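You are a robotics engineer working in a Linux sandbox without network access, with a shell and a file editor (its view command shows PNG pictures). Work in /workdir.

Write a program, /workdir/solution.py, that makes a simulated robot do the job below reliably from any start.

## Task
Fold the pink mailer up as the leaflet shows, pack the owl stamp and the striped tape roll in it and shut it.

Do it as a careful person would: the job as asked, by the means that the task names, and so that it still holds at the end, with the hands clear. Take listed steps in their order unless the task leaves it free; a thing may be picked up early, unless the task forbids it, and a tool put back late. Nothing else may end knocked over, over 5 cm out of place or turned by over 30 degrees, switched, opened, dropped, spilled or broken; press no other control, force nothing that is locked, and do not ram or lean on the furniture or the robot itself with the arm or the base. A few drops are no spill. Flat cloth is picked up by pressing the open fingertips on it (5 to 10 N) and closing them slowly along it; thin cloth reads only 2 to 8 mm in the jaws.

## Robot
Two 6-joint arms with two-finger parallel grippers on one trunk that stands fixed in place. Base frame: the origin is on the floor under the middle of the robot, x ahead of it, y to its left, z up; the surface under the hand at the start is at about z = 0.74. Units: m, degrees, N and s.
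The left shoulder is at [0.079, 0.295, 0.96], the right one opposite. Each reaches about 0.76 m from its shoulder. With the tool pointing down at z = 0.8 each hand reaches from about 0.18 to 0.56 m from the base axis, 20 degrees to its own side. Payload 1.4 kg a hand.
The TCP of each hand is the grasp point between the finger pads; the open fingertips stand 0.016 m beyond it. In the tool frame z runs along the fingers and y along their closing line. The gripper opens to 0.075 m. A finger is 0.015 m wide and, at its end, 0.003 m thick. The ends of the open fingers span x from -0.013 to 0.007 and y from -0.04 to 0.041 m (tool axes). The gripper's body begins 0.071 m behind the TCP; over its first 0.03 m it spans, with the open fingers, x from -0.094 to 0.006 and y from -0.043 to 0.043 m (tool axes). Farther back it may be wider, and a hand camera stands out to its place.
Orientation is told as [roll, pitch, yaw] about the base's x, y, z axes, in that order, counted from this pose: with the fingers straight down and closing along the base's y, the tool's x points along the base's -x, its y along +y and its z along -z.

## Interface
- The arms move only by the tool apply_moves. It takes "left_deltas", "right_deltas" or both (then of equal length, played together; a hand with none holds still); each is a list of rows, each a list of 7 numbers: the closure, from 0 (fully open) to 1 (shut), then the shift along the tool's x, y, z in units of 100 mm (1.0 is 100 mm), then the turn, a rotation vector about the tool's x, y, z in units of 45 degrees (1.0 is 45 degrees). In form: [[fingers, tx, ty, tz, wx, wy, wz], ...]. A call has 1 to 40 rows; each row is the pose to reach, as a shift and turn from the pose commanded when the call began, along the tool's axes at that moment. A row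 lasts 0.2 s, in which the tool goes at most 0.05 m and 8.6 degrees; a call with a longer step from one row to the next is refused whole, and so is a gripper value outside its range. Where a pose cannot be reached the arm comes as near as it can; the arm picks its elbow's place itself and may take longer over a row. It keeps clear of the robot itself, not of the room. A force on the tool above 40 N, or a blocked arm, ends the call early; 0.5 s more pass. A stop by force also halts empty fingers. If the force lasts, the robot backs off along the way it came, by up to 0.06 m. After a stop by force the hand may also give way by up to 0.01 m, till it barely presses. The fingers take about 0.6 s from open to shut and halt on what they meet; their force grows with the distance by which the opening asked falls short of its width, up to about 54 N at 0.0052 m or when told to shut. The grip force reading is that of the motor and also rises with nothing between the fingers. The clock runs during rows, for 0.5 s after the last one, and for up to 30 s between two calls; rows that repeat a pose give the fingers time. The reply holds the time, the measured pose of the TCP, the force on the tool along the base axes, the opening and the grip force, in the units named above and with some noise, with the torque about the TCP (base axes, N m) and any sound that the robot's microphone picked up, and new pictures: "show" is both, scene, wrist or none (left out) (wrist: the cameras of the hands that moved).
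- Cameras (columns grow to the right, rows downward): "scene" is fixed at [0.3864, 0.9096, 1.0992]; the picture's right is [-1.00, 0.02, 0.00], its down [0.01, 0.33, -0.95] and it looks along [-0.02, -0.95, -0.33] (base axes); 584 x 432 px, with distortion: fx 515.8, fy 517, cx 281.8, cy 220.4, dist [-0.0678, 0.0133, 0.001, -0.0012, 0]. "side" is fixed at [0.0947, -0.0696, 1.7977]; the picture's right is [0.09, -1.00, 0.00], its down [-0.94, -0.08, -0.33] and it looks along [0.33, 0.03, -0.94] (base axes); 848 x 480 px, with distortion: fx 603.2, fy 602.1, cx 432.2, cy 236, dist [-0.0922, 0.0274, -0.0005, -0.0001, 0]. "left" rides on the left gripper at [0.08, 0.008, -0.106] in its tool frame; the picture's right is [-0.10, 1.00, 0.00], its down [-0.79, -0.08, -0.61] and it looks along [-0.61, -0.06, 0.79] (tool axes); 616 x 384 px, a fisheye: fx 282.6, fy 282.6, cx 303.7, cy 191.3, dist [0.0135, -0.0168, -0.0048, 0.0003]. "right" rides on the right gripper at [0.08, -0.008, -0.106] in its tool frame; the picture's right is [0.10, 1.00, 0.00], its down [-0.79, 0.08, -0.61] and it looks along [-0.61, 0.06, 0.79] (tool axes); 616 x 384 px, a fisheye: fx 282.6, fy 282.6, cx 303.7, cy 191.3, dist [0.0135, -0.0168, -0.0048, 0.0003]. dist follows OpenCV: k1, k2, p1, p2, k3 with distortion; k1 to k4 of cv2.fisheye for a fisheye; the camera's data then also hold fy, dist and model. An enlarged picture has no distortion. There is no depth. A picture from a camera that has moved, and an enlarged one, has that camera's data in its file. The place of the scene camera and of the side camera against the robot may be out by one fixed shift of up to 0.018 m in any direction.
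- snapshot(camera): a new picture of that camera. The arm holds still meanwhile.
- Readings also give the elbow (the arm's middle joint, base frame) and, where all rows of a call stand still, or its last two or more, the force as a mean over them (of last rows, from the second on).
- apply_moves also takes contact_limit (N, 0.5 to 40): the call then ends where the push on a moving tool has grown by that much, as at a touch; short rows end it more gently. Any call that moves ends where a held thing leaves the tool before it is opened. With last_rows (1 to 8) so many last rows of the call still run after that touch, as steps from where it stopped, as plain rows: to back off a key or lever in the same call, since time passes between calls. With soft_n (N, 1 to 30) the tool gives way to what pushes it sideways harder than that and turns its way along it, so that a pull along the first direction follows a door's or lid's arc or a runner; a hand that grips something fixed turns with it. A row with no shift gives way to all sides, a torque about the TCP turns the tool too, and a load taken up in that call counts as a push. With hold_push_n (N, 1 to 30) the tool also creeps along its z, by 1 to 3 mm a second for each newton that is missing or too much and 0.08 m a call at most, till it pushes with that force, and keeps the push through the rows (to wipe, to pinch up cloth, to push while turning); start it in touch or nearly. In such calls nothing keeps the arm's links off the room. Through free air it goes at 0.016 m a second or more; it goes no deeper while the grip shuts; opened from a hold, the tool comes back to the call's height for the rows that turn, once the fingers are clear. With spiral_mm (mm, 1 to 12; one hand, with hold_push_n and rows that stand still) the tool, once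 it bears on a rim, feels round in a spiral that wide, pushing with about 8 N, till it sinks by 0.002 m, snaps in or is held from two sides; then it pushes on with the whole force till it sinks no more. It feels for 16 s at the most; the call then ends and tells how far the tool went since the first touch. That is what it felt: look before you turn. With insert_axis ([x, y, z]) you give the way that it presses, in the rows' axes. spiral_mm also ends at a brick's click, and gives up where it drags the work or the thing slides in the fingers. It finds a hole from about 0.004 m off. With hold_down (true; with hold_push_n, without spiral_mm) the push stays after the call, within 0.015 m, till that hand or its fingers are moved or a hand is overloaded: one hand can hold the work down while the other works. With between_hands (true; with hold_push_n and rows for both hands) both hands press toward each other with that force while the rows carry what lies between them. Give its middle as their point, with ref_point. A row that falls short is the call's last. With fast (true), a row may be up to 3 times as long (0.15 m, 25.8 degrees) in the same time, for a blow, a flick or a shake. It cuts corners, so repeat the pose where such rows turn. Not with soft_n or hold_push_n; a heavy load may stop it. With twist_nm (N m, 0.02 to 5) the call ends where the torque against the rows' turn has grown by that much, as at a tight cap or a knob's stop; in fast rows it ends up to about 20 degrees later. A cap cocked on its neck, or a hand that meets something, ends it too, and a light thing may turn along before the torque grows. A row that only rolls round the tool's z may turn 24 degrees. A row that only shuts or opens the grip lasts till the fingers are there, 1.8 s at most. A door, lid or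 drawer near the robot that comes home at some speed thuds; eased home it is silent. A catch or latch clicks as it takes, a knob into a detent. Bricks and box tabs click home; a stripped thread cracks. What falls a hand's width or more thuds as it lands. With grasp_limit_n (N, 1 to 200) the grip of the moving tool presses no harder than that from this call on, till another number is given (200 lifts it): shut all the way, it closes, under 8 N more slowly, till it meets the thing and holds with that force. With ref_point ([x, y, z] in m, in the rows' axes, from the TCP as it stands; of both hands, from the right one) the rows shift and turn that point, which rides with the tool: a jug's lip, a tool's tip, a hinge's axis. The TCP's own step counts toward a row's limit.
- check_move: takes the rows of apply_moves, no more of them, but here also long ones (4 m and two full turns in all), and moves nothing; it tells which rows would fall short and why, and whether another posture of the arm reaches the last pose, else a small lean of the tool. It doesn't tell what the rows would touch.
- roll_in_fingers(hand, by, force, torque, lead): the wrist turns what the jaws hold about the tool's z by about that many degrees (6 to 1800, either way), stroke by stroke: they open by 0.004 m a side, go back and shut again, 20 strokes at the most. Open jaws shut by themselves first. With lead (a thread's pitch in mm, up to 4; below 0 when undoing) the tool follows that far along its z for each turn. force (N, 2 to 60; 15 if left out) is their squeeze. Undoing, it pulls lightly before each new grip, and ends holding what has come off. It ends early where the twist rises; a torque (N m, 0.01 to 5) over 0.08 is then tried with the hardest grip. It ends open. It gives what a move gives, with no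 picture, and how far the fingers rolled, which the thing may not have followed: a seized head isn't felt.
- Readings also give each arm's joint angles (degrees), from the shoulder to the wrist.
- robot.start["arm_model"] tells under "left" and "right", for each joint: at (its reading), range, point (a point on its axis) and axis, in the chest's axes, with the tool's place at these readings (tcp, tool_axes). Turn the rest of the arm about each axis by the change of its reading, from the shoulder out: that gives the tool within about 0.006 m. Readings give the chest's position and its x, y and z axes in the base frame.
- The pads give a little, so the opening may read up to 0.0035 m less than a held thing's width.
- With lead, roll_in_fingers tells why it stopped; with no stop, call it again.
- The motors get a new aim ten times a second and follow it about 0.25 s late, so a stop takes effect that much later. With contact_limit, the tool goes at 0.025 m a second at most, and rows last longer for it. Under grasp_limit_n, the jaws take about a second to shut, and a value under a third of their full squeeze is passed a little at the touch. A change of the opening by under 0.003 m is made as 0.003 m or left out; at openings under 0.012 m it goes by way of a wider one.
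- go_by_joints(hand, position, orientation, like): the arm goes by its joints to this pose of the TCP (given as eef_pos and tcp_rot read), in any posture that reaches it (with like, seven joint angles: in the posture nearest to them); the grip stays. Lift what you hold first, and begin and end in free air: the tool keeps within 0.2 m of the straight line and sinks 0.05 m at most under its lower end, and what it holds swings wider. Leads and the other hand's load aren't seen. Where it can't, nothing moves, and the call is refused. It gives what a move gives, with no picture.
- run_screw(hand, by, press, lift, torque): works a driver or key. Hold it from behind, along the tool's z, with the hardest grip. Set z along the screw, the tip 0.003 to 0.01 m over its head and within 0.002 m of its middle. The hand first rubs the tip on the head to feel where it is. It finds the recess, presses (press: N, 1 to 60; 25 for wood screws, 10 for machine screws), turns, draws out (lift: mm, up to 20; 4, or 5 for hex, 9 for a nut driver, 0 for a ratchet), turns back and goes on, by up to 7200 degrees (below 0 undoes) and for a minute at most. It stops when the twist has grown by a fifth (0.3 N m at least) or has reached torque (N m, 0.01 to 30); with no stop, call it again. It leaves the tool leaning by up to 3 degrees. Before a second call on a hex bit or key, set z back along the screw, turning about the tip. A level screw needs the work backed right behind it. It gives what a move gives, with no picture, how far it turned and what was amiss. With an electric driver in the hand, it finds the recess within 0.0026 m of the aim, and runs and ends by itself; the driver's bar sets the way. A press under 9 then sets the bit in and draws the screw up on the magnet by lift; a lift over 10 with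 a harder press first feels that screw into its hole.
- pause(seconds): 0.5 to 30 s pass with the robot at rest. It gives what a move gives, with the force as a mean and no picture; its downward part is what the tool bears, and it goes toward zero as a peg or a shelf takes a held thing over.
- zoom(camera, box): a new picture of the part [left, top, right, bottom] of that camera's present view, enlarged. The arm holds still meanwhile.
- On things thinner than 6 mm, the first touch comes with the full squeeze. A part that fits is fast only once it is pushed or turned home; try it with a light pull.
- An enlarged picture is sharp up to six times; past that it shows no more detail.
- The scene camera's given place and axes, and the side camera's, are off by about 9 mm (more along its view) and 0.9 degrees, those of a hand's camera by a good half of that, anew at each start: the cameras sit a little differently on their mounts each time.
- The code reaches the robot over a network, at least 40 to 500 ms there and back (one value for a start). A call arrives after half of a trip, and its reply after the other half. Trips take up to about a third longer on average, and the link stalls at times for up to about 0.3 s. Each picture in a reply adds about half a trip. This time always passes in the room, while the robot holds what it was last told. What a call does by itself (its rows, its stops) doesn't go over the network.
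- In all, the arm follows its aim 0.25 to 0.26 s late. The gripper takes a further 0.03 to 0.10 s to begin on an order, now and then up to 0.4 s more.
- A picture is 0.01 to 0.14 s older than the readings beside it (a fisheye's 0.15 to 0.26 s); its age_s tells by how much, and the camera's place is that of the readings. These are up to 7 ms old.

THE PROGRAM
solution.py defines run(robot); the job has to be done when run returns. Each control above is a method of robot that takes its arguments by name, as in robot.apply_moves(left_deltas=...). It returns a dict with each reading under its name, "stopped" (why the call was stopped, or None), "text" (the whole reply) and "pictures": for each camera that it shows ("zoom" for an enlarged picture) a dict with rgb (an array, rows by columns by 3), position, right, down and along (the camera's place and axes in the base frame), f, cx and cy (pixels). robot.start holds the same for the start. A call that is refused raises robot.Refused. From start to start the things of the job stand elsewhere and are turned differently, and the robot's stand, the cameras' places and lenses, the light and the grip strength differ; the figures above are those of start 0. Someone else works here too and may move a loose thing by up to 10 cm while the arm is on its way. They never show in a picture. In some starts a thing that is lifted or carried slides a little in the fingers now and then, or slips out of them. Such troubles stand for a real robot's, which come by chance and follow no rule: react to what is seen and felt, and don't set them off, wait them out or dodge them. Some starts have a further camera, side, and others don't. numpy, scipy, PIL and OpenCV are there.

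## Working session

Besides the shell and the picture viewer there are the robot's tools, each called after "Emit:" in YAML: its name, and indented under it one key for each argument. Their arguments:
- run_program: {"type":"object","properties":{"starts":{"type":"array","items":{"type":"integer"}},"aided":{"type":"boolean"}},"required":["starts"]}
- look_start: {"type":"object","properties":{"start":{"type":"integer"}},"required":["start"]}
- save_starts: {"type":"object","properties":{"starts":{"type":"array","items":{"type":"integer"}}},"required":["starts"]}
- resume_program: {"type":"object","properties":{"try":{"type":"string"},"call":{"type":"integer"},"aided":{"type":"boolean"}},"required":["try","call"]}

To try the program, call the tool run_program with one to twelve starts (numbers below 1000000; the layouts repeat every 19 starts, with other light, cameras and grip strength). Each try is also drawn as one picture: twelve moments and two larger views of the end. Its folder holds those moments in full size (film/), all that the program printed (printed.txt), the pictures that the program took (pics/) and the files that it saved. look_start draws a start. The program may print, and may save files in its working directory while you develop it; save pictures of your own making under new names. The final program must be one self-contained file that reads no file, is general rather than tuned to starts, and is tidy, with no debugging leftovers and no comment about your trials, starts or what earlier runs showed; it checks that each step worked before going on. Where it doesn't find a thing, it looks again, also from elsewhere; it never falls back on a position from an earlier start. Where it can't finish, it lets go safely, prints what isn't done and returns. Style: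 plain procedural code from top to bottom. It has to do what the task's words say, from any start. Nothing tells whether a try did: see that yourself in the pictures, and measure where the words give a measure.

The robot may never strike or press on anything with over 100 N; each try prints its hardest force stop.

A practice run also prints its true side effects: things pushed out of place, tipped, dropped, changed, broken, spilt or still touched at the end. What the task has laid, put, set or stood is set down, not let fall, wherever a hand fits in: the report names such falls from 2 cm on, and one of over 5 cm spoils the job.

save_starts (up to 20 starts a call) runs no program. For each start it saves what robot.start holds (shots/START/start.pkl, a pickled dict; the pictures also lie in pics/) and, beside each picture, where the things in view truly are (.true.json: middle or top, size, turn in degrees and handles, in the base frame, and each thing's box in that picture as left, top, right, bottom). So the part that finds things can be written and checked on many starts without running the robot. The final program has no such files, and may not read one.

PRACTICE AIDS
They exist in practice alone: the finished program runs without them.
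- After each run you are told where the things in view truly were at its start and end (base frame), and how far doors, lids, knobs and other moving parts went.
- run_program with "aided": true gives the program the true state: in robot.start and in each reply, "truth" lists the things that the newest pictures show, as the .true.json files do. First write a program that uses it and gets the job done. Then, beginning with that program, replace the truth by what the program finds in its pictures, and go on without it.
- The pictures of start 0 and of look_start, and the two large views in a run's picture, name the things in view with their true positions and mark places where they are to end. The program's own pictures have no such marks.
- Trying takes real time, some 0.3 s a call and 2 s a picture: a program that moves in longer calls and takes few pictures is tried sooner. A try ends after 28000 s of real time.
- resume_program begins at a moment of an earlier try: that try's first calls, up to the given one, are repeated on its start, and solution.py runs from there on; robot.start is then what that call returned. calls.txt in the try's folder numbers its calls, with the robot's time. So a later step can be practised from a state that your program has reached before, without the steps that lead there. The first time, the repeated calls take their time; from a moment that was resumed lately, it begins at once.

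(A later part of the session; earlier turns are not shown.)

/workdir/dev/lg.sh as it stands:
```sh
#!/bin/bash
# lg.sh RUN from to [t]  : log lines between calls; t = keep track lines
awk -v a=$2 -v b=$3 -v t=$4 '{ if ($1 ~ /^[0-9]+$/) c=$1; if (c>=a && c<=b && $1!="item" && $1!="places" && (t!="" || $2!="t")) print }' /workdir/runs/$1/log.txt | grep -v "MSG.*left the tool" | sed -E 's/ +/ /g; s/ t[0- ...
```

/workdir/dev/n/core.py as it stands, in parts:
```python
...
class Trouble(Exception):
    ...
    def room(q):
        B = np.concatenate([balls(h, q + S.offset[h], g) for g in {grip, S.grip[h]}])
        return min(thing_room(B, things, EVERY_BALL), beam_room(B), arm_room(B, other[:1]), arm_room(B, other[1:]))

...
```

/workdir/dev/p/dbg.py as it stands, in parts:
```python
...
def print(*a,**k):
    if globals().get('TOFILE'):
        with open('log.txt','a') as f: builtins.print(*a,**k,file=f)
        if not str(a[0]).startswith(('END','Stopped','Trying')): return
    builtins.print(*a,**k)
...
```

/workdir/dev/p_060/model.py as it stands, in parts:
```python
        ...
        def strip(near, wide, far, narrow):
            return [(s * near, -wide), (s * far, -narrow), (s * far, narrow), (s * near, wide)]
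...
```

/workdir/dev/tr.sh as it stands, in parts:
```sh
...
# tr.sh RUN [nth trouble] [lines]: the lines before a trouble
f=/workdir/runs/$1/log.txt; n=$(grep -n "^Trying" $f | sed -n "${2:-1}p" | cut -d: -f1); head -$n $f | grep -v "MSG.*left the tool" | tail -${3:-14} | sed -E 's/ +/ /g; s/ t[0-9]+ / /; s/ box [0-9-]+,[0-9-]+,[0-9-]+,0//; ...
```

```bash
cd /workdir; grep -n "MARK\|rouble" runs/061_start96/log.txt | cut -c1-200 | sed -n 1,40p
```

```text
7:6 == MARK survey cpu6 t6 box 333,110,-109,0
14:20 == MARK lift the back ears cpu7 t34 box 333,112,-109,0 lbe=15.5
21:34 == MARK lift the back ears cpu9 t56 box 334,114,-109,0 lbe=15.5 rbe=16.8
48:69 == MARK fold the back ears cpu12 t101 box 334,114,-109,0 lbe=15.5 rbe=92.9
75:105 == MARK fold the back ears cpu14 t152 box 334,114,-109,0 lbe=88.3 rbe=92.9
82:122 == MARK lift the front and side flaps cpu16 t181 box 334,115,-109,0 lbe=88.2 liw=15.7 rbe=92.8
89:138 == MARK lift the front and side flaps cpu17 t207 box 335,114,-110,0 lbe=88.2 liw=15.7 rbe=92.7 riw=16.3
105:172 == MARK lift the front and side flaps cpu24 t263 box 381,105,-71,0 fw=4.7 lbe=86.5 liw=15.7 rbe=92.6 riw=16.3
112:188 == MARK lift the front and side flaps cpu26 t287 box 379,105,-71,0 fw=19.7 lbe=86.5 liw=15.7 rbe=92.6 riw=16.3
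129:223 == MARK crease the back wall cpu35 t372 box 400,97,-49,0 fw=19.6 bw=45.1 lbe=88 liw=15.6 rbe=92.5 riw=16.3
154:259 == MARK fold the front wall up cpu40 t462 box 404,99,-47,0 fw=88.8 bw=44.8 lfe=-18 lbe=87.9 liw=15.6 rfe=-18 rbe=92.4 riw=16.3
180:298 == MARK fold the front ears in cpu43 t522 box 402,97,-47,0 fw=87.3 bw=43.9 lfe=-18 lbe=87.9 liw=15.6 rfe=94 rbe=92.4 riw=16.2
213:354 == MARK fold the front ears in cpu54 t614 box 471,78,-61,0 fw=85.2 bw=42.8 lfe=91.9 lbe=87.8 liw=15.6 rfe=93.9 rbe=92.4 riw=16.2
271:437 == MARK lock the sides cpu58 t747 box 472,81,-62,0 fw=88.6 bw=88.5 lfe=91.7 lbe=88.3 liw=15.6 rfe=89.4 rbe=89.4 row=89.6 rwt=94.2 riw=85.1
554:END cpu156 ['lock the sides'] troubles 6
555:885 MARK end t1502 box 447,127,-108,0 fw=90.6 bw=89.6 lfe=89.3 lbe=88.4 low=51.8 lwt=18.5 liw=79 rfe=90 rbe=89.5 row=89.6 rwt=93.2 riw=87.2
```

```bash
cd /workdir/dev; W=190 ./lg.sh 061_start96 437 600 t | sed -E 's/ box [0-9-]+,[0-9-]+,[0-9-]+,0//; s/lfe=[0-9.]+ lbe=[0-9.]+ //; s/rfe=.*//' | sed -n 1,110p
```

```text
437 see l0.74/0.75 sc0.96/0.89 si0.94/0.93 r0.92/0.92 e[-14 9 1] rwt:87/94.2 riw:92/85.1
437 == MARK lock the sides cpu58 fw=88.6 bw=88.5 liw=15.6 
 go right room 24/19 cost 9 [28 61 66 53 30 -92] clamp_ways front wall 0.02 -1 60 10 88
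441 see r0.85/0.85 e[-13 9 1] rwt:87/94.2 riw:92/85.1
443 hold r[20.3 -52.9 41] F[-0.3 0.5 -10.1] o2.5 g55 box 472,82,-62,1
447 see r?0.34/0.34 sc0.92/0.95 si0.96/0.95 l0.94/0.94 e[-15 9 1] lbe:85/88.3 rwt:87/94.1 riw:92/85.2 box 472,82,-62,1
 go left room 19/19 cost 2 [-7 23 166 -52 80 35] side_ways left 0.005 35 30
449 see l0.96/0.96 e[-15 11 1] rwt:87/94.1 riw:92/85.2 box 472,81,-62,1
454 t [-217 5 15] l[-218.1 4.2 14.4] F[0.8 1.1 -1.6] o0.0 g42 box 472,81,-62,1
455 t [-211 5 33] l[-215.9 1.7 28.6] F[2.4 1.2 -0.8] o0.0 g43 box 472,81,-62,1 lwt=2 liw=20.5
456 t [-200 5 48] l[-198.1 9 52.8] F[3.4 1.7 -2] o0.0 g42 fw=88 lwt=10.6 liw=38.1
457 t [-191 5 66] l[-186.2 7.4 68] F[-0.9 -1.8 2.6] o0.0 g42 low=7.3 lwt=12.3 liw=40.7
458 t [-179 5 81] l[-178.6 2.6 80.7] F[-0.5 -0.7 1.8] o0.0 g42 low=17.5 lwt=10.7 liw=36.1
459 t [-162 5 82] l[-161.7 7 84.1] F[0.9 0.2 0.2] o0.0 g42 box 473,81,-63,1 fw=89 low=26.4
460 t [-148 5 93] l[-148.1 6 92.1] F[-0.7 -1.8 2.1] o0.0 g43 box 473,81,-63,1 low=34.6 liw=36.8
461 t [-132 5 101] l[-132 4.6 102] F[0.2 -0.7 0.6] o0.0 g42 box 473,81,-63,1 low=46.1 lwt=10.1 liw=34.6
462 t [-115 5 107] l[-114.4 4.7 108.3] F[0.9 0.1 -0.6] o0.0 g42 box 473,81,-63,1 low=56.5 lwt=9.6 liw=33.7
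463 t [-97 5 110] l[-96.2 4.2 110.2] F[0.6 0 -0.7] o0.0 g43 box 473,81,-63,1 low=67.2 liw=33.1
464 t [-79 5 110] l[-79.4 4.5 108.6] F[0.3 -0.3 -0.4] o0.0 g42 box 473,81,-63,1 low=77.6 lwt=8.6 liw=31.9
465 t [-61 5 106] l[-62.3 3.2 104.4] F[0.1 -0.1 -0.4] o0.0 g42 box 473,81,-63,1 lbe=89.4 low=89.3 lwt=7.4 liw=29.5
466 t [-89 5 109] l[-87.2 5.9 109.3] F[-0 -0.5 0.7] o0.0 g42 box 473,81,-63,1 lbe=88.4 low=79.1 lwt=4.3 liw=24.1
467 t [-115 5 104] l[-115.9 5 103.6] F[0 -0.6 1.1] o0.0 g42 box 473,80,-63,1 low=64.7 lwt=3.3 liw=22.4
468 t [-120 5 91] l[-117.6 6.9 95.4] F[1.3 0.8 -1.4] o0.0 g42 box 473,80,-62,1 low=64 lwt=2.8 liw=21.9
469 t [-123 5 77] l[-121.5 6.5 79.1] F[0.9 0.4 -1] o0.0 g42 box 473,80,-62,1 low=61.8 liw=21.1
470 t [-105 5 81] l[-106.1 4.1 80.4] F[1 0.4 -1.3] o0.0 g42 box 473,80,-62,1 low=71.4
471 t [-88 5 81] l[-87 3.9 81.1] F[1.2 0.5 -1.6] o13.9 g0 box 473,80,-62,1 lbe=89.1 low=86.2
472 t [-81 5 82] l[-78.3 3.3 80.9] F[2.1 0 -1.7] o20.7 g0 fw=88.3 lbe=90.3 low=90.4 lwt=6.4 liw=23.8
473 t [-73 5 81] l[-73.7 2.8 78.9] F[3.6 0.5 -4.5] o29.3 g0 lwt=14.8 liw=35.3
474 t [-69 5 77] l[-72.3 2.6 76.7] F[4.3 1.6 -7.5] o32.2 g0 lwt=19.8 liw=38.5
475 t [-67 5 72] l[-69.6 2.6 71.4] F[2.4 0.9 -7.2] o35.5 g0 lwt=40.4
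476 t [-65 5 67] l[-67.3 2.2 65.7] F[1.9 0.3 -6.4] o28.6 g1 lwt=63.4 liw=35.5
477 t [-65 5 62] l[-64.2 -1.8 58.8] F[-0.4 -0.6 -3.3] o28.6 g1 lbe=89 low=85.1 lwt=80.7
478 t [-67 5 57] l[-65.7 -1.5 57.6] F[0.7 0.7 -4.5] o26.1 g3 liw=40.2
480 t [-69 5 52] l[-66.4 -0.3 53.1] F[-0 0.2 -2.6] o21.4 g2 fw=87.8 lfe=89.2 low=87.9 lwt=90 liw=46.7
481 t [-61 5 57] l[-57.8 -0.9 53.8] F[-0.3 -0.1 -0.2] o29.2 g1 lwt=85.9 liw=39.1
482 t [-52 5 55] l[-50.8 1.5 53.1] F[-0.3 0.3 0.2] o40.3 g1 low=83.9 lwt=79.9 liw=39.7
483 t [-43 5 54] l[-42.7 3.7 54] F[-0.4 0.4 -0] o48.4 g0 lfe=88.7 lwt=78 liw=37.4
484 t [-34 5 53] l[-33.1 6.4 53.8] F[-0.3 0.2 0.4] o58.3 g0 low=83.3 lwt=76.5 liw=36.3
485 t [-35 5 46] l[-34.7 7.4 47.6] F[-0.2 0.4 -0.6] o55.3 g0 low=84.5 lwt=80.8 liw=38.2
486 t [-37 5 38] l[-35.8 6.9 40.4] F[-0.3 0.5 -1.3] o52.6 g1 low=86.2 lwt=80.2 liw=45.3
487 t [-42 5 29] l[-41.9 6.1 29.6] F[-0.6 -0 -0.7] o49.7 g0 lfe=89.2 low=87.7 lwt=88.2 liw=48.7
488 t [-50 5 21] l[-47.4 6.1 23.4] F[-0.7 0.4 -1.1] o40.7 g0 low=88.7 lwt=96.3 liw=49.7
489 t [-59 5 15] l[-58.2 6.9 18.9] F[-0.6 1 -2.3] o29.7 g2 low=90.4 lwt=99.1 liw=59.9
491 scrape [-64 5 14] g0.7 l[-61.9 5.8 14.4] F[-0.4 0.2 -0.5] o26.8 g1 box 474,79,-62,1 fw=88.6 low=88.9 lwt=83.8 liw=81.4
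492 scrape [-69 5 13] g0.0 l[-65.3 7.2 13.8] F[-0.7 -0.4 0.4] o21.1 g0 box 475,78,-63,1 lwt=77.4 liw=92.5
494 scrape [-75 5 13] g2.6 l[-70.2 8.2 14.1] F[-0.8 -0.6 0.4] o14.9 g3 fw=88 low=89.5 lwt=71.4 liw=102.8
498 scrape [-81 5 13] g4.0 l[-75.3 11.7 16.8] F[-0.5 -0.9 -0.3] o10.3 g4 lwt=69.4 liw=109.4
501 slide 9.8 4 g43.3 l[-81.1 9.9 22] F[1.3 2.6 -7.9] o8.5 g43 low=90 liw=110.2
502 slide 9.8 7 g43.8 l[-81 9.7 21.4] F[1.4 2.7 -10.5] o8.5 g44 lwt=69.9
503 slide 9.8 10 g43.5 l[-80.8 9.3 20.7] F[1.4 2.6 -13.1] o8.5 g44
504 slide 9.8 13 g43.3 l[-81 8.5 20.1] F[1.5 2.6 -15.9] o8.5 g43
508 slide 9.4 4 g12.5 l[-81.5 9 18] F[0.3 1.2 -4.4] o9.0 g12 lwt=69.4 liw=110.7
513 see l0.74/0.77 sc0.77/0.83 si0.94/0.93 e[-14 10 2] low:90/89.8 lwt:80/69.7 liw:100/108.3 rwt:87/93.8 riw:92/85.5 [6] liw=108.3
 go left room 47/19 cost 2 [26 25 110 33 106 53] press_ways [-0.083 -0.025 0.064] [1 0 0] 1.0 1 20 15
516 see l0.96/0.94 e[-14 10 1] lwt:88/69.7 liw:92/107.7 rwt:87/93.8 riw:92/85.5 liw=107.7
519 hold l[-83.6 -28.3 63.9] F[0.6 0.9 -14.3] o0.0 g42 lwt=70.6 liw=106.4
 go left room 60/19 cost 3 [30 21 117 25 115 55] press_ways [-0.083 -0.025 0.064] [1 0 0] 1.0 1 30 15
522 see l0.86/0.86 e[-14 9 1] lwt:88/69.9 liw:92/106.8 rwt:87/93.8 riw:92/85.5 lwt=69.9
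525 hold l[-82.7 -28 64.2] F[0.9 1.3 -15] o0.0 g42 lwt=70.9 liw=105.5
 go left room 32/19 cost 1 [26 30 102 40 84 -35] press_ways [-0.083 -0.025 0.064] [0 1 0] 0.75 -1 -10 15
528 see l0.87/0.87 e[-14 9 1] lwt:88/70 liw:92/105.8 rwt:87/93.8 riw:92/85.5 lwt=70
531 hold l[-82.7 -26 64.6] F[1.1 0.3 -14.6] o19.1 g0 lwt=71.4 liw=104.1 riw=85.6
Trying again to lock the sides: the tab has not clicked
532 TROUBLE lwt=70.6 liw=104.7
544 see l0.97/0.99 r0.86/0.83 sc0.84/0.78 si0.93/0.95 e[-14 10 1] bw:88/88.3 low:53/89.6 liw:68/64.8 rwt:87/93.8 riw:92/85.6 [249 52] fw=88.5 lfe=88.5 lwt=51.8 liw=64.8
 go right room 45/22 cost 10 [30 56 68 53 45 -89] clamp_ways front wall 0.045 -1 45 10 88
546 see r0.80/0.78 e[-14 10 1] low:53/89.6 liw:68/64.8 rwt:87/93.8 riw:92/85.6
550 hold r[46.6 -53.6 40.4] F[-0.6 0.8 -10.7] o2.5 g55 box 472,79,-62,1 lbe=88.2 rwt=93.7
554 see r?0.13/0.48 sc0.61/0.63 si0.92/0.93 l0.97/0.96 e[-14 9 1] low:52/89.6 rwt:87/93.7 riw:92/85.7 box 472,79,-62,1
 go left room 46/22 cost 2 [11 12 153 -30 93 49] side_ways left 0.005 35 45
556 see l0.78/0.78 e[-14 9 1] rwt:86/93.7 riw:92/85.7 box 472,79,-62,1 low=51.6
558 t [-104 5 63] l[-104.7 5 63.7] F[0.9 0.9 -1.4] o57.1 g0 box 472,79,-62,1
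559 t [-98 5 64] l[-101.5 4.6 62.7] F[2.2 1.6 -3.1] o57.1 g0 lwt=54.1
560 t [-92 5 65] l[-92.6 3.5 63.9] F[2.6 1.6 -3.6] o57.1 g0 fw=88 lfe=89.4 low=53 liw=64.3
561 t [-85 5 65] l[-87.6 3.2 63.8] F[4.2 2.7 -5.9] o59.9 g0 lwt=54.7
562 t [-79 5 65] l[-79.9 4.8 64.9] F[4.9 3.1 -7.2] o59.9 g0 low=55.6 lwt=54.1
563 t [-75 5 64] l[-71.1 5.5 65.9] F[3.1 2 -5.2] o52.9 g0 lwt=53.6 liw=64.8
564 t [-71 5 63] l[-70.6 5.7 64] F[3.7 2.1 -6.3] o46.8 g1 low=61.7 lwt=40.8 liw=77.3
565 t [-67 5 62] l[-70 5.1 62.2] F[6 3.7 -9] o41.6 g13 low=67.3 lwt=9.1 liw=108.1
566 t [-62 5 61] l[-65.7 7.8 61.4] F[5.3 2.6 -7.9] o37.1 g32 fw=89.7 low=72.9 lwt=-19.4 liw=133.2
567 t [-64 5 57] l[-62.5 9.3 61] F[4 2 -8.1] o35.5 g46 box 478,73,-65,1 fw=91.2 lfe=133.8 low=75.4 lwt=-24.5 liw=137.4
568 t [-67 5 54] l[-59.1 10.2 59.8] F[3.1 2.2 -8.7] o35.6 g48 box 480,69,-65,1 lfe=134.9 low=75.9 lwt=-18.1 liw=131.6
569 t [-69 5 52] l[-55.1 11.3 59.8] F[2.8 2.9 -9.9] o36.0 g49 box 482,66,-65,1 lfe=136.2 low=76.6 lwt=-12.9 liw=126.6
570 t [-61 5 57] l[-50.3 10 65] F[-0.7 -0.3 -2.1] o36.4 g30 box 481,66,-65,2 lfe=137.4 low=77.9 lwt=-11.8 liw=125.2
571 t [-52 5 55] l[-49.1 8.2 61.9] F[1 0.8 -4.8] o40.1 g5 fw=90 lfe=121.6 low=75.9 lwt=6.8 liw=109.3
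572 t [-43 5 54] l[-41.8 7.7 60.1] F[1.9 1.5 -6.9] o48.2 g0 lfe=118.3 lwt=13.6 liw=103.3
573 t [-34 5 53] l[-30.8 7.4 56.4] F[1.2 1.1 -6.1] o58.1 g0 lfe=116.6 low=77.1 lwt=16 liw=101.3
574 t [-35 5 46] l[-30 7.4 54.9] F[1.9 2.8 -10.3] o55.6 g3 lfe=118.1 low=78.9 lwt=9.9 liw=106.9
575 t [-37 5 38] l[-31.1 8.2 52.5] F[2.7 5.4 -15.7] o54.5 g10 lfe=120.3 low=81 lwt=1.6 liw=114.5
576 t [-42 5 29] l[-32.2 8.7 50.2] F[3.1 7.7 -19.8] o52.6 g23 fw=91.2 lfe=125.7 low=83.9 lwt=-1.6 liw=117.2
Trying again to lock the sides: the left hand is held up
576 TROUBLE
587 see l0.99/0.95 r0.75/0.68 sc0.76/0.85 si0.92/0.95 e[-13 9 1] bw:88/88.4 low:48/51 lwt:49/6.6 liw:38/75.8 rwt:86/93.3 riw:92/86 [243 60] fw=90.3 lfe=91.9 low=51 lwt=6.6 l
 tray [435 -217 -49] [0.37 0.44 0.8 0.94] None
 move [0.461 0.081 -61.803] -> [0.389 0.116 -91.692] room 23 cost 10/2 n21 from 12 cost 9
 go left room 63/63 cost 0 [35 45 84 51 90 -27] carry_ways front wall -0.04 1 0
593 see l0.89/0.89 e[-14 9 1] lwt:49/6.6 liw:38/75.8 rwt:86/93.3 riw:92/86
600 carried l[-122 -69.9 39.8] F[-0.9 0.1 -3.5] o2.5 g55 box 407,106,-93,1 rwt=93.2 riw=86.1
```

```bash
cd /workdir/dev; cat > rt.py <<'EOF'
#!/usr/bin/env python3
# per roll: table of (top, inner) at the stages from creasing on
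import sys, re, glob
def parse(f):
    ang={}; out=[]; cur=None
    for ln in open(f):
        for k,v in re.findall(r'(?<![:\w])(\w+)=(-?[\d.]+)',ln): ang[k]=float(v)
        m=re.search(r'go (\w+) room.*side_ways (\w+) (\S+) (\S+) (\S+)',ln)
        if m:
            cur=dict(h=m[1],s=m[2][0],ch=m.group(3,4,5),rows=[],f=f,end=''); out.append(cur); continue
        if cur is None: continue
        m=re.match(r'(\d+) (t|scrape) (?:t\d+ )?.*?\[ *(-?\d+)\.? +(-?\d+)\.? +(-?\d+)\.? *\].*?[lr]\[ *(\S+) +(\S+) +(\S+?) *\] F\[ *(\S+) +(\S+) +(\S+?) *\] o(\S+) g(\S+)',ln)
        s=cur['s']
        if m and not cur['end']:
            cur['rows'].append((int(m[1]),[float(x) for x in m.group(3,4,5)],[float(x) for x in m.group(6,7,8)],[float(x) for x in m.group(9,10,11)],float(m[12]),ang.get(s+'ow',0),ang.get(s+'wt',0),ang.get(s+'iw',0)))
        elif re.search('MARK|Trying',ln) and not cur['end']:
            cur['end']=ln[:60].strip()+' top %s'%ang.get(s+'wt')
    return out
if __name__=='__main__':
    for f in sorted(glob.glob('/workdir/runs/%s*/log.txt'%sys.argv[1])):
        for c in parse(f):
            r=c['rows']
            if len(r)>=38:
                r=r[-20:]
                print(f.split('/')[-2][-5:],c['s'],' '.join('%d/%d'%(x[6],x[7]) for x in r[2:]),'|',c['end'][-8:])
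EOF
python3 rt.py 061
```

```text
rt100 l 24/49 46/48 63/47 71/48 82/46 80/43 76/40 74/39 71/38 74/40 79/42 82/48 97/48 99/59 88/74 80/86 71/102 77/103 | top 91.6
rt100 r 23/47 44/48 55/47 66/48 72/48 70/42 67/40 65/39 63/38 68/41 74/44 83/45 98/47 99/58 94/66 80/85 73/99 69/109 | top 89.1
rt101 r 42/44 69/48 72/51 84/49 86/56 84/44 78/43 75/43 75/42 71/50 69/57 91/56 96/58 98/62 85/80 76/93 70/104 69/110 | top 92.1
rt101 l 37/38 63/36 80/37 88/40 92/42 89/33 83/34 82/32 80/30 80/37 77/45 93/43 98/48 98/60 86/77 75/93 71/103 69/110 | top 85.6
rt102 l 34/37 61/34 65/40 68/50 90/44 87/40 81/36 79/35 76/34 78/35 77/47 85/48 97/49 99/59 87/76 79/88 70/103 73/106 | top 90.6
rt104 r 40/37 76/35 87/34 92/34 95/36 90/31 85/31 84/29 83/29 81/37 83/42 97/43 97/48 95/64 87/75 78/90 69/108 69/109 | top 94.4
rt104 l 20/48 46/48 53/48 64/50 77/48 74/42 70/41 67/39 65/38 68/41 75/43 83/47 94/49 98/57 86/77 76/92 69/104 69/109 | top 85.9
rt106 l 32/39 55/36 65/37 79/38 95/36 91/31 86/30 83/29 80/29 84/30 82/40 95/39 98/46 99/59 95/65 82/82 70/102 70/110 | top 91.5
rt106 r 38/38 59/37 76/38 84/36 92/36 88/31 84/30 82/29 79/28 82/30 89/33 96/34 99/43 99/57 93/67 86/77 71/101 72/107 | top 84.9
rt107 l 38/37 62/35 76/34 85/34 93/34 89/31 86/30 84/28 82/28 86/31 86/37 97/38 98/46 97/61 85/78 77/91 72/99 80/99 | top 94.8
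rt109 l 43/35 68/33 79/35 92/35 96/39 92/33 86/31 85/30 84/29 79/39 78/47 96/43 97/51 90/73 76/90 72/100 69/105 79/100 | top 84.2
rt109 r 52/33 77/37 69/51 71/58 80/59 76/50 71/48 71/48 68/46 73/49 74/51 85/56 92/57 98/61 86/76 77/91 69/106 69/110 | top 86.9
art93 r 40/37 81/36 91/37 94/40 94/47 92/37 87/34 83/33 79/31 82/32 84/40 91/42 96/47 97/59 91/69 81/83 70/105 74/105 | top 89.7
art94 l 27/39 56/37 69/38 82/38 91/36 90/34 84/30 80/29 78/29 81/30 89/33 91/39 98/45 98/59 94/66 81/84 71/101 80/99 | top 90.6
art94 r 31/41 57/41 66/39 76/40 93/37 87/33 83/32 80/31 76/30 79/32 86/35 90/38 98/45 98/57 95/64 85/79 73/97 68/108 | top 90.2
art96 r 19/37 33/37 64/32 90/38 95/41 92/33 87/31 84/30 81/29 84/30 81/40 90/38 98/46 98/60 86/77 77/91 71/102 70/109 | top 94.2
art96 l 40/38 63/35 80/35 80/40 90/46 85/39 79/39 78/37 76/36 80/38 80/45 88/48 96/49 99/59 83/81 77/92 71/102 69/109 | top 71.4
art97 l 38/41 56/40 66/39 73/39 90/37 86/32 83/31 79/30 76/29 81/32 86/37 94/38 98/45 99/58 89/73 79/87 70/102 80/99 | top 94.4
```

```bash
cd /workdir; for d in runs/061_start*; do echo $d; grep -E " (scrape|slide) |click|hold [lr].* (l|r)wt=" $d/log.txt | sed -E 's/ +/ /g; s/ t[0-9]+ / /; s/ box [0-9-]+,[0-9-]+,[0-9-]+,[0-9]+//; s/(fw|bw|[lr][fb]e|[lr]ow)=[0-9.]+ ?//g' | grep -v "scrape \[-\?[67]" | cut -c1-120 | head -14; done | head -150
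```

```text
runs/061_start100
455 scrape [-81 5 13] g5.2 l[-80.6 15.6 22.4] F[-0.9 1 -4.4] o9.6 g5 lwt=77.1 liw=103.2
 MSG 456 ['heard: click']
456 slide 9.8 4 g4.1 l[-83.9 15.5 19] F[-0.6 1.7 -7.7] o9.6 g4 lwt=80.6 liw=99.7
457 slide 9.8 7 g4.1 l[-84.7 14.8 15.2] F[-0.1 0.2 -7.4] o9.4 g4
554 scrape [81 5 13] g3.1 r[78.4 11.2 20.2] F[-0.1 0.5 -2.2] o10.3 g3 lwt=91.1 rwt=69.2 riw=109.1
555 slide 9.8 4 g3.1 r[83.7 11.1 17.3] F[-0.4 1.1 -6] o10.3 g3 riw=109.6
558 slide 9.8 7 g0.3 r[85.3 -1.1 1.1] F[0.5 0.1 -4.8] o9.8 g0 liw=88.3 rwt=80.1 riw=100.2
 MSG 559 ['heard: click']
runs/061_start101
426 scrape [81 5 13] g5.9 r[72 12.2 19.7] F[0.8 -0.6 -0.7] o9.1 g6 rwt=69.8 riw=110.3
427 slide 9.8 4 g5.9 r[76.6 11.1 18.1] F[-0.1 0.8 -6.1] o9.1 g6 rwt=73.2 riw=107
 MSG 428 ['heard: click']
428 slide 9.8 7 g6.3 r[76.2 10.4 16.7] F[-0.1 0.9 -8.8] o9.4 g6 rwt=79.7 riw=100.6
429 slide 9.8 10 g6.3 r[76.6 9.4 12.2] F[0.5 0.1 -10.1] o9.4 g6 rwt=80.5 riw=99.9
500 scrape [-81 5 13] g18.9 l[-75.3 13.4 18.8] F[-0.8 0 -1.8] o8.8 g19 lwt=69.7 liw=110.3
501 slide 9.8 4 g4.7 l[-79.1 8.8 13] F[-0.5 2.5 -9] o10.4 g5 liw=109.4 riw=87.9
 MSG 502 ['heard: click', 'stopped in row 3 (left hand): the held thing left the tool; the commanded pose is now the mea
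504 slide 9.8 7 g1.0 l[-80.8 3.3 5.7] F[-0.6 0.4 -6.3] o9.6 g1 lwt=82.1 liw=98.2
runs/061_start102
456 scrape [-81 5 13] g4.8 l[-79.5 15.4 22.2] F[-1.1 1.5 -5] o9.4 g5 lwt=73.6 liw=106.6
 MSG 457 ['heard: click']
457 slide 9.8 4 g5.3 l[-82.9 15.4 18.7] F[-0.7 2.2 -8.3] o9.4 g5 lwt=80.8 liw=99.5
458 slide 9.8 7 g5.3 l[-83 15.2 15.8] F[-0.4 0.8 -8.1] o9.4 g5
459 slide 9.8 10 g5.4 l[-83.1 12.8 12.4] F[-0 -0.6 -8.4] o9.4 g5
614 scrape [81 5 13] g6.4 r[77 13.9 23.4] F[-0.3 0.4 -2.7] o9.4 g6 rwt=77.5 riw=102.7
 MSG 615 ['heard: click']
615 slide 9.8 4 g6.2 r[81.8 13.3 22.2] F[-0.7 2 -6.9] o9.4 g6 rwt=80.3 riw=100
616 slide 9.8 7 g6.9 r[81.6 12.6 19.2] F[-0.4 1.4 -8.7] o9.4 g7
617 slide 9.8 10 g5.7 r[81.3 10.8 13.1] F[0.2 -0 -9.2] o9.4 g6 rwt=80.9 riw=99.5
runs/061_start104
442 scrape [81 5 13] g5.5 r[75 8.7 15.2] F[1 -0.7 -0.1] o10.0 g6 riw=109.5
 MSG 445 ['heard: click']
445 slide 9.8 4 g0.2 r[81.6 1.9 8] F[0.2 0.9 -3.2] o10.2 g0 rwt=81.7 riw=98.6
556 scrape [-81 5 13] g3.2 l[-79.5 12.1 18.7] F[0.1 0.8 -2.8] o10.2 g3 liw=109.4
 MSG 558 ['heard: click']
558 slide 9.8 4 g1.6 l[-86.1 2.6 4.7] F[0.3 -0.1 -2] o9.7 g2 lwt=80.3 liw=99.9 rwt=93.9 riw=85.4
runs/061_start106
430 scrape [-81 0 13] g52.8 l[-79.2 11.3 23.4] F[-0.7 1.8 -5.9] o8.4 g53 lwt=70.1 liw=110
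431 slide 9.8 4 g52.5 l[-83.4 12.8 23.8] F[-0.4 2.6 -10.1] o8.4 g52 
432 slide 9.8 7 g52.7 l[-83.7 12.8 23.5] F[-0.2 2.6 -12.8] o8.4 g53 
433 slide 9.8 10 g52.5 l[-84.3 12.3 22.7] F[-0.1 2.3 -15.3] o8.4 g52
434 slide 9.8 13 g52.6 l[-83.8 11.4 22.1] F[-0.1 2.1 -18] o8.4 g53
438 slide 9.4 4 g0.9 l[-82.6 -9.3 4.3] F[-0 1 -1.8] o12.9 g1 lwt=71.9 liw=106.9
 MSG 451 ['heard: click']
563 scrape [81 5 13] g3.8 r[77.9 9.4 16.6] F[-0 0.2 -1.2] o9.3 g4 rwt=72.9 riw=107.3
 MSG 566 ['heard: click']
566 slide 9.8 4 g0.6 r[82.6 -0.6 5.8] F[0.2 1.2 -3.7] o10.1 g1 liw=88.5 rwt=84 riw=95.9
runs/061_start107
 MSG 436 ['heard: click']
436 scrape [-81 5 13] g0.6 l[-79.4 10.1 15.9] F[-0.3 0 -1.1] o10.1 g1 lwt=80.7
549 scrape [81 5 13] g14.9 r[79.8 8.7 15] F[-0.9 0.2 -1.2] o9.0 g15 liw=86.1 rwt=69.5 riw=110.5
554 slide 9.8 4 g4.3 r[86.9 4.7 19.5] F[-1.3 2.7 -7.2] o10.6 g4 riw=108.7
555 slide 9.8 7 g4.1 r[86.9 5 16.8] F[-1 1.9 -8.8] o10.4 g4
556 slide 9.8 10 g5.0 r[86.7 3.6 10.1] F[-0.3 0.7 -9] o10.6 g5
560 slide 9.4 4 g5.8 r[87.1 6.1 21.1] F[-1.4 2.3 -7.1] o9.8 g6 riw=109.7
 MSG 562 ['heard: click']
562 slide 9.4 7 g4.6 r[86.5 2.3 10.8] F[-0 0.5 -5.9] o9.5 g5 lwt=92.9 rwt=82.9 riw=97.5
runs/061_start109
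454 scrape [-81 5 13] g3.4 l[-77.1 12.5 18.3] F[-0.7 0.3 -1.8] o9.5 g3 lwt=79.9 liw=100.4
 MSG 455 ['heard: click']
455 slide 9.8 4 g3.9 l[-80.4 11.4 11.6] F[-0.4 0.7 -5] o9.5 g4 lwt=82.4 liw=97.9
456 slide 9.8 7 g3.4 l[-81.1 10.1 9.2] F[-0.5 -0.2 -5.9] o9.5 g3
561 scrape [81 5 13] g6.1 r[72.3 10.5 19.6] F[0.3 -0.2 -1.7] o9.2 g6 riw=110.4
562 slide 9.8 4 g6.3 r[77.3 9.5 18.1] F[-1 1.5 -7.2] o9.2 g6 rwt=75.5 riw=104.8
 MSG 563 ['heard: click']
563 slide 9.8 7 g6.0 r[77.1 8.9 16.3] F[-0.8 1.3 -9.4] o9.2 g6 rwt=79.9 riw=100.4
564 slide 9.8 10 g6.2 r[77 7.8 12.3] F[-0.3 0.6 -10.4] o9.2 g6
runs/061_start93
501 scrape [81 5 13] g4.9 r[79.7 9.3 17.3] F[0.1 0.1 -1.3] o9.4 g5 rwt=74.8
502 slide 9.8 4 g5.3 r[84.6 8.3 16] F[0 1.1 -6.2] o9.4 g5 rwt=78 riw=102.3
 MSG 503 ['heard: click']
503 slide 9.8 7 g5.6 r[84.9 8.1 14.2] F[0.1 0.6 -8.6] o9.4 g6 rwt=80.2 riw=100.1
504 slide 9.8 10 g6.0 r[84.9 7.1 10.2] F[0.2 0.2 -10.5] o9.4 g6
642 scrape [-81 5 13] g3.8 l[-77 14.5 19.3] F[-0 0.1 -1.9] o10.2 g4 lwt=69 liw=109.5
643 slide 9.8 4 g3.1 l[-81 14.2 15] F[-0.1 1.6 -7.5] o10.2 g3 
645 slide 9.8 7 g0.8 l[-82.1 7.5 6.5] F[-0.5 -0.7 -4.1] o9.8 g1 lwt=77 liw=103.1
 MSG 649 ['heard: click']
649 slide 9.4 4 g1.9 l[-82.4 5.3 13.3] F[-0.1 2.5 -7.2] o9.6 g2 lwt=83.1 liw=97.3
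runs/061_start94
 MSG 448 ['heard: click', 'stopped in row 3 (left hand): the held thing left the tool; the commanded pose is now the mea
449 scrape [-81 0 13] g2.3 l[-81.5 10.3 21.4] F[-0.4 0.3 -3] o9.5 g2 lwt=80.5 liw=99.8
534 scrape [81 5 13] g5.9 r[77.1 16.5 25.9] F[-0.5 0.4 -2.9] o10.5 g6 rwt=68.8 riw=108.7
535 slide 9.8 4 g4.1 r[82.3 16 24.5] F[-0.6 1.2 -6.2] o10.5 g4
536 slide 9.8 7 g4.8 r[82.1 15.5 21.5] F[-0.4 0.5 -8.2] o10.5 g5
539 slide 9.8 10 g0.0 r[83.1 5 2.1] F[0.7 -1.5 -6] o9.7 g0 rwt=79.1 riw=101.1
 MSG 542 ['heard: click']
543 slide 9.4 4 g3.2 r[83 7.8 9] F[-0.3 1.6 -5.2] o9.5 g3 rwt=82.8 riw=97.6
runs/061_start96
413 scrape [81 5 13] g21.0 r[77.1 7.3 15.3] F[0.2 0.2 -0.9] o9.0 g21 rwt=70.3 riw=109.8
416 slide 9.8 4 g2.8 r[82.6 1.5 13.6] F[0 2.3 -6.2] o10.3 g3 rwt=69.3
 MSG 417 ['heard: click', 'stopped in row 2 (right hand): the held thing left the tool; the commanded pose is now the me
419 slide 9.8 7 g0.8 r[81.8 -2.7 4.4] F[0.2 0.6 -6.2] o9.9 g1 rwt=82.2 riw=97.9
498 scrape [-81 5 13] g4.0 l[-75.3 11.7 16.8] F[-0.5 -0.9 -0.3] o10.3 g4 lwt=69.4 liw=109.4
501 slide 9.8 4 g43.3 l[-81.1 9.9 22] F[1.3 2.6 -7.9] o8.5 g43 liw=110.2
502 slide 9.8 7 g43.8 l[-81 9.7 21.4] F[1.4 2.7 -10.5] o8.5 g44 lwt=69.9
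503 slide 9.8 10 g43.5 l[-80.8 9.3 20.7] F[1.4 2.6 -13.1] o8.5 g44
504 slide 9.8 13 g43.3 l[-81 8.5 20.1] F[1.5 2.6 -15.9] o8.5 g43
508 slide 9.4 4 g12.5 l[-81.5 9 18] F[0.3 1.2 -4.4] o9.0 g12 lwt=69.4 liw=110.7
Trying again to lock the sides: the tab has not clicked
650 scrape [-81 5 13] g2.0 l[-77.9 13.6 17] F[-0.1 -1.4 0.5] o9.7 g2 lwt=58.6 liw=120.1 riw=85.6
654 slide 9.8 4 g4.8 l[-83.7 8.4 18.3] F[0.6 4.4 -9.2] o9.2 g5 lwt=60.5 liw=119.1 rwt=94.1 riw=86.3
655 slide 9.8 7 g4.3 l[-82.9 7.7 16.5] F[0.3 3 -10.1] o9.2 g4
runs/061_start97
 MSG 394 ['heard: click', 'stopped in row 3 (left hand): the held thing left the tool; the commanded pose is now the mea
395 scrape [-81 5 13] g3.9 l[-79 13.6 19.3] F[0.1 0.7 -3.2] o9.6 g4 lwt=80.4 liw=99.9
 MSG 502 ['heard: click', 'stopped in row 3 (right hand): the held thing left the tool; the commanded pose is now the me
503 scrape [81 5 13] g3.4 r[78.3 11.9 21.6] F[-0.6 0.6 -2.7] o9.6 g3 rwt=80.1 riw=100.2
runs/061_start99
441 scrape [-81 5 13] g3.5 l[-78.9 13.9 21.2] F[-0.2 1.7 -4.7] o10.5 g4 lwt=56 liw=121.4
442 slide 9.8 4 g1.8 l[-83.1 13.3 15.2] F[-0 0.2 -5.1] o10.1 g2 lwt=58.5 liw=120
444 slide 9.8 7 g2.1 l[-83 8.8 9.7] F[0.1 -0.6 -5.4] o10.0 g2 lwt=60 liw=119
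449 slide 9.4 4 g49.0 l[-84.2 1.8 17.7] F[-0.2 7.6 -17.8] o8.2 g49 liw=119.9
450 slide 9.4 7 g48.7 l[-83.9 1.4 17.5] F[-0.1 7.3 -20.8] o8.2 g49
451 slide 9.4 10 g48.7 l[-83.9 0.9 17.2] F[-0.1 6.9 -23.7] o8.2 g49
452 slide 9.4 13 g49.1 l[-84.9 -0.3 15.4] F[0 6.1 -25.5] o8.2 g49
507 scrape [-81 5 13] g6.8 l[-74 11.4 18.7] F[-1.3 1.3 -3.3] o11.1 g7 lwt=53.4 liw=123.3 
508 slide 9.8 4 g2.0 l[-77.2 11.4 14.2] F[-0.4 1.4 -7.1] o10.1 g2 lwt=58.1 liw=120.3
509 slide 9.8 7 g1.4 l[-78.6 8.8 8.5] F[-0.1 -1.2 -5] o10.1 g1 lwt=59
513 slide 9.4 4 g2.5 l[-78.6 7.5 16.7] F[-0.1 1.8 -7.3] o9.7 g2
514 slide 9.4 7 g2.0 l[-79 6 11.7] F[-0 -0.6 -5.6] o9.6 g2 lwt=60.3 liw=119.2
606 scrape [-81 0 13] g5.2 l[-75.8 6.4 17.6] F[-1 0.3 -1.9] o10.8 g5 lwt=54.2 liw=122.8
607 slide 9.8 4 g3.2 l[-79.4 6.3 13.8] F[-0.4 0.9 -6.8] o10.1 g3 lwt=57.6 liw=120.7
```

```bash
cd /workdir/dev; cat p/dbg.py p/main.py p/rs.py
```

```text
# ---------------------------------------------------------------- DEBUG
import pickle, time, base64, zlib
np.set_printoptions(formatter={'all':lambda x:'%g'%x},linewidth=250)
class D: said={}; marks={}; log={}; truth={}; calls=0; scan=''; troubles=0; pics=True; quiet=True
_note=note
import builtins
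def print(*a,**k):
    if globals().get('TOFILE'):
        with open('log.txt','a') as f: builtins.print(*a,**k,file=f)
        if not str(a[0]).startswith(('END','Stopped','Trying')): return
    builtins.print(*a,**k)
def note(r):
    _note(r); D.calls+=1
    for t in r.get('truth') or []: D.truth[t['name']]=t
    if 'pictures' in r and r['pictures']:
        with open('log.pkl','ab') as f: pickle.dump({D.calls:dict(r={**r,'pictures':{k:{**p,'rgb':cv2.imencode('.png',p['rgb'])[1]} for k,p in r['pictures'].items()}},state=state(),truth=dict(D.truth),last={k:v for k,v in S.last.items() if k not in('pictures','truth')})},f)
    msg=[x for x in r['text'].split('\n') if not re.match(r'(time_s|stops so far|left_|right_|chest|(left|right) joints allow|zoom|picture|a new|the picture)',x)]
    if any(msg) and 'left_eef_pos' in r and not r.get('pictures'): print('   MSG',D.calls,[m[:110] for m in msg])
    return r
def state(): return pickle.dumps({k:v for k,v in vars(S).items() if k not in ('robot','last','fixed','arm','things')})
def dump(): pickle.dump(D.marks,open('marks.pkl','wb'))
def tang(): return {k:D.truth['pink mailer '+k]['now'] for k in HINGES if 'pink mailer '+k in D.truth}
def tbox():
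    t=D.truth['pink mailer']; return T([*t['centre'][:2],TABLE],rot(UP,t['yaw']))
def short(k): return ''.join(w[0] for w in k.split())
def push(h):
    q=joints(h); M,ax,pt=fk(h,q); dq=np.radians(ik(h,S.command[h])[0]-ik(h,reading(h))[0])
    J=np.cross(ax[0],apply(M[0],TIP)-pt[0]); w=1/np.array([.5,.5,.5,.1,.1,.1])
    return S.box[:3,:3].T@np.linalg.lstsq(J*w[:,None],STIFFNESS*dq*w,rcond=None)[0]
def line(tag,*hp):
    s='%d %s t%.0f'%(D.calls,tag,S.last['time_s'])
    for h,p in zip(hp[::2],hp[1::2]): s+=' %s%s F%s o%.1f g%.0f'%(h[0],np.round(in_box(h,p)*1000,1),np.round(push(h),1),S.last[h+'_opening']*1000,S.last[h+'_grasp_force'])
    if 'pink mailer' in D.truth:
        t=D.truth['pink mailer']; s+=' box %.0f,%.0f,%g,%g'%(t['centre'][0]*1000,t['centre'][1]*1000,t['yaw'],t['tilt'])
    now=tang(); every='MARK' in tag
    print(s,*['%s=%g'%(short(k),a) for k,a in now.items() if (abs(a)>0.9 if every else abs(a-D.said.get(k,0))>0.45)]); D.said.update({k:a for k,a in now.items() if every or abs(a-D.said.get(k,0))>0.45})
def draw(v,k=2):
    im=cv2.resize(v.pic['rgb'][:,:,::-1],None,fx=k,fy=k,interpolation=cv2.INTER_CUBIC); e=visible_edges(v,S.box,S.angles)
    if len(e.at):
        off,w=match_edges(v,e,3)
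        for q,o,ww in zip(e.at,off,w): cv2.circle(im,tuple(((q+0.5)*k-0.5).round().astype(int)),1,(0,255,0) if ww>0 and abs(o)<1.5 else (255,0,0),-1)
    return im
def told(views,lost,folds):
    if D.pics:
        for v in views: cv2.imwrite('v%04d_%s.jpg'%(D.calls,v.name),draw(v,2 if v.name in HANDS else 1))
    ta=tang(); bad=['%s:%.0f/%g'%(short(k),S.angles[k],ta.get(k,-1)) for k in HINGES if k in folds or k in ta and abs(S.angles[k]-ta[k])>3]
    e=np.round((flat_place(S.box)-flat_place(tbox()))*[1000,1000,1]) if 'pink mailer' in D.truth else ''
    line('see %s e%s %s %s'%(' '.join(v.name[0]+v.name[1]*(v.name[0]=='s')+'?'*any(v is x for x in lost)+'%.2f/%.2f'%(v.share,outline_share(v)) for v in views),e,' '.join(bad),np.round([S.seen.get(k,-1) for k in folds]) if folds and hasattr(S,'seen') else ''))
def item_truth(name):
    t=D.truth.get({'tape roll':'striped tape roll'}.get(name,name)); return t and 'T%s %g %g'%(np.round(np.array(t['centre'])*1000),t['yaw'],t['tilt'])
def show_places(): print('   places',*['%s%s'%(k[:4],np.round(p*[1000,1000,1])) for k,p in S.places.items()],'edge %.3f'%S.edge)
def mark(name):
    D.marks[D.calls]=(name,state(),dict(D.truth),{k:v for k,v in S.last.items() if k not in('pictures','truth')},S.arm,{k:{**p,'rgb':np.zeros((*p['rgb'].shape[:2],0),np.uint8)} for k,p in S.fixed.items()})
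    line('== MARK '+name+' cpu%.0f'%time.process_time()); dump()
    if name==globals().get('STOP') : raise Stop()
class Stop(Exception): pass
def inject(where,first):
    key=(where,len(S.locked))
    if key==getattr(D,'inject',None): D.inject=None; first(); raise Trouble('injected')
def troubled():
    D.troubles+=1; line('TROUBLE')
    if D.troubles>globals().get('TROUBLES',3): raise Stop()
def go_line(o):
    print('  go',o.hand,'room %.0f/%.0f cost %.0f'%(o.room*1000,getattr(S,'room',0)*1000,o.cost*1000),aims(o.hand,stacked(o.ways),S.box)[0][2].round(),o.make.__name__,*[a if isinstance(a,str) else np.round(a,3) for a in o.choice if not isinstance(a,list)])
_run=run; _set_up=set_up; _survey=survey
def set_up(robot):
    if 'SAVED' in globals():
        name,st,D.truth,S.last,S.arm,S.fixed=pickle.loads(zlib.decompress(base64.b64decode(SAVED))); vars(S).update(pickle.loads(st)); S.robot=robot; furnish()
        D.calls=SAVED_CALL-1; note(robot.start); del STEPS[:[s[0] for s in STEPS].index(name) if name!='survey' else 0]; return
    _set_up(robot); D.calls=-1; note(robot.start)
    if not globals().get('SIDECAM',int(abs(robot.start['left_eef_pos'][0])*1e4+0.5)%2): S.fixed.pop('side',None)
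    if globals().get('INJECT'): D.inject=[('creased',0),('creased',1),('lift',1),None,None][int(abs(robot.start['right_eef_pos'][0])*1e4+0.5)%5]
    print('cameras',list(S.fixed),getattr(D,'inject',None))
def survey():
    if 'SAVED' not in globals(): _survey(); mark('survey')
def run(robot):
    try: _run(robot)
    except Stop: print('STOP')
    except Exception:
        import traceback; print('END crash',traceback.format_exc()[-900:])
    finally:
        dump(); print('END cpu%.0f'%time.process_time(),[m[0][:22] for m in D.marks.values()][-1:],'troubles',D.troubles); line('MARK end')


# ---------------------------------------------------------------- the job

def recover():
    """Frees the hands and takes a fresh look at the mailer and at the folds that were being made."""
    free_hands()
    for h in HANDS:
        park(h)
    loosen(0.015, 5)
    if not look(*HANDS, *S.fixed, folds=S.folds):
        raise Trouble('the mailer is not to be seen')


def insist(what, action, left_to_do):
    """Repeats an action on what is left of a step till nothing is."""
    S.tried = []
    for _ in range(2 * len(left_to_do()) + 4):
        if not left_to_do():
            break
        try:
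            action(left_to_do())
            mark(what)  #D
        except (Trouble, S.robot.Refused) as trouble:
            print('Trying again to %s: %s' % (what, trouble))
            troubled()  #D
            recover()
    if left_to_do():
        raise Trouble('could not %s' % what)


def short_of(angle, names):
    return lambda: [name for name in names if S.angles[name] < angle]


def lid_work():
    flaps = short_of(84, WINGS)() + short_of(40, ['tuck flap'])()
    return [] if S.shut else flaps * int(S.angles['lid'] < 60) + ['lid']


def finish_lid(names):
    """The wings come first, also if one has been pushed open again, then the tuck flap and then the lid itself."""
    if names[0] in WINGS:
        curl([name for name in names if name in WINGS])
    elif names[0] == 'tuck flap':
        bend_tuck()
    else:
        shut_lid()


STEPS = [('lift the back ears', flip, short_of(9, BACK_EARS)),
         ('fold the back ears', sweep, short_of(78, BACK_EARS)),
         ('lift the front and side flaps', flip, short_of(9, ['front wall', *INNER_WALLS])),
         ('crease the back wall', crease_back_wall, short_of(38, ['back wall'])),
         ('fold the front wall up', sweep, short_of(83, ['front wall'])),
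         ('fold the front ears in', curl, short_of(78, FRONT_EARS)),
         ('lock the sides', roll_side, lambda: [side for side in SIDE if side not in S.locked]),
         ('pack the stamp and the tape', pack, lambda: [name for name in ITEMS if name not in S.packed]),
         ('shut the lid', finish_lid, lid_work)]


def run(robot):
    set_up(robot)
    steps = list(STEPS)
    try:
        survey()
        while steps:
            insist(*steps[0])
            steps.pop(0)
    except (Trouble, robot.Refused) as trouble:
        print('Stopped: %s. Still to do: %s.' % (trouble, ', '.join(step[0] for step in steps)))
        free_hands()
    for h in HANDS:
        with suppress(Trouble, robot.Refused):
            park(h)
# usage: rs.py RUN call [setting ...] -> builds solution.py for a resume at the mark at that call (no call: lists the marks)
import sys,pickle,glob,zlib,base64,subprocess
a=sys.argv[1:]; d=sorted(glob.glob('/workdir/runs/'+a[0]+'*'))[-1]; marks=pickle.load(open(d+'/marks.pkl','rb'))
if len(a)<2: print(d,{c:m[0] for c,m in marks.items()}); sys.exit()
subprocess.run(['./mk.sh',*a[2:]],cwd='/workdir/dev/p',check=True)
open('/workdir/solution.py','a').write('SAVED=%r\nSAVED_CALL=%s\n'%(base64.b64encode(zlib.compress(pickle.dumps(marks[int(a[1])]))),a[1])); print(d.split('/')[-1],'call',a[1],marks[int(a[1])][0])
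```

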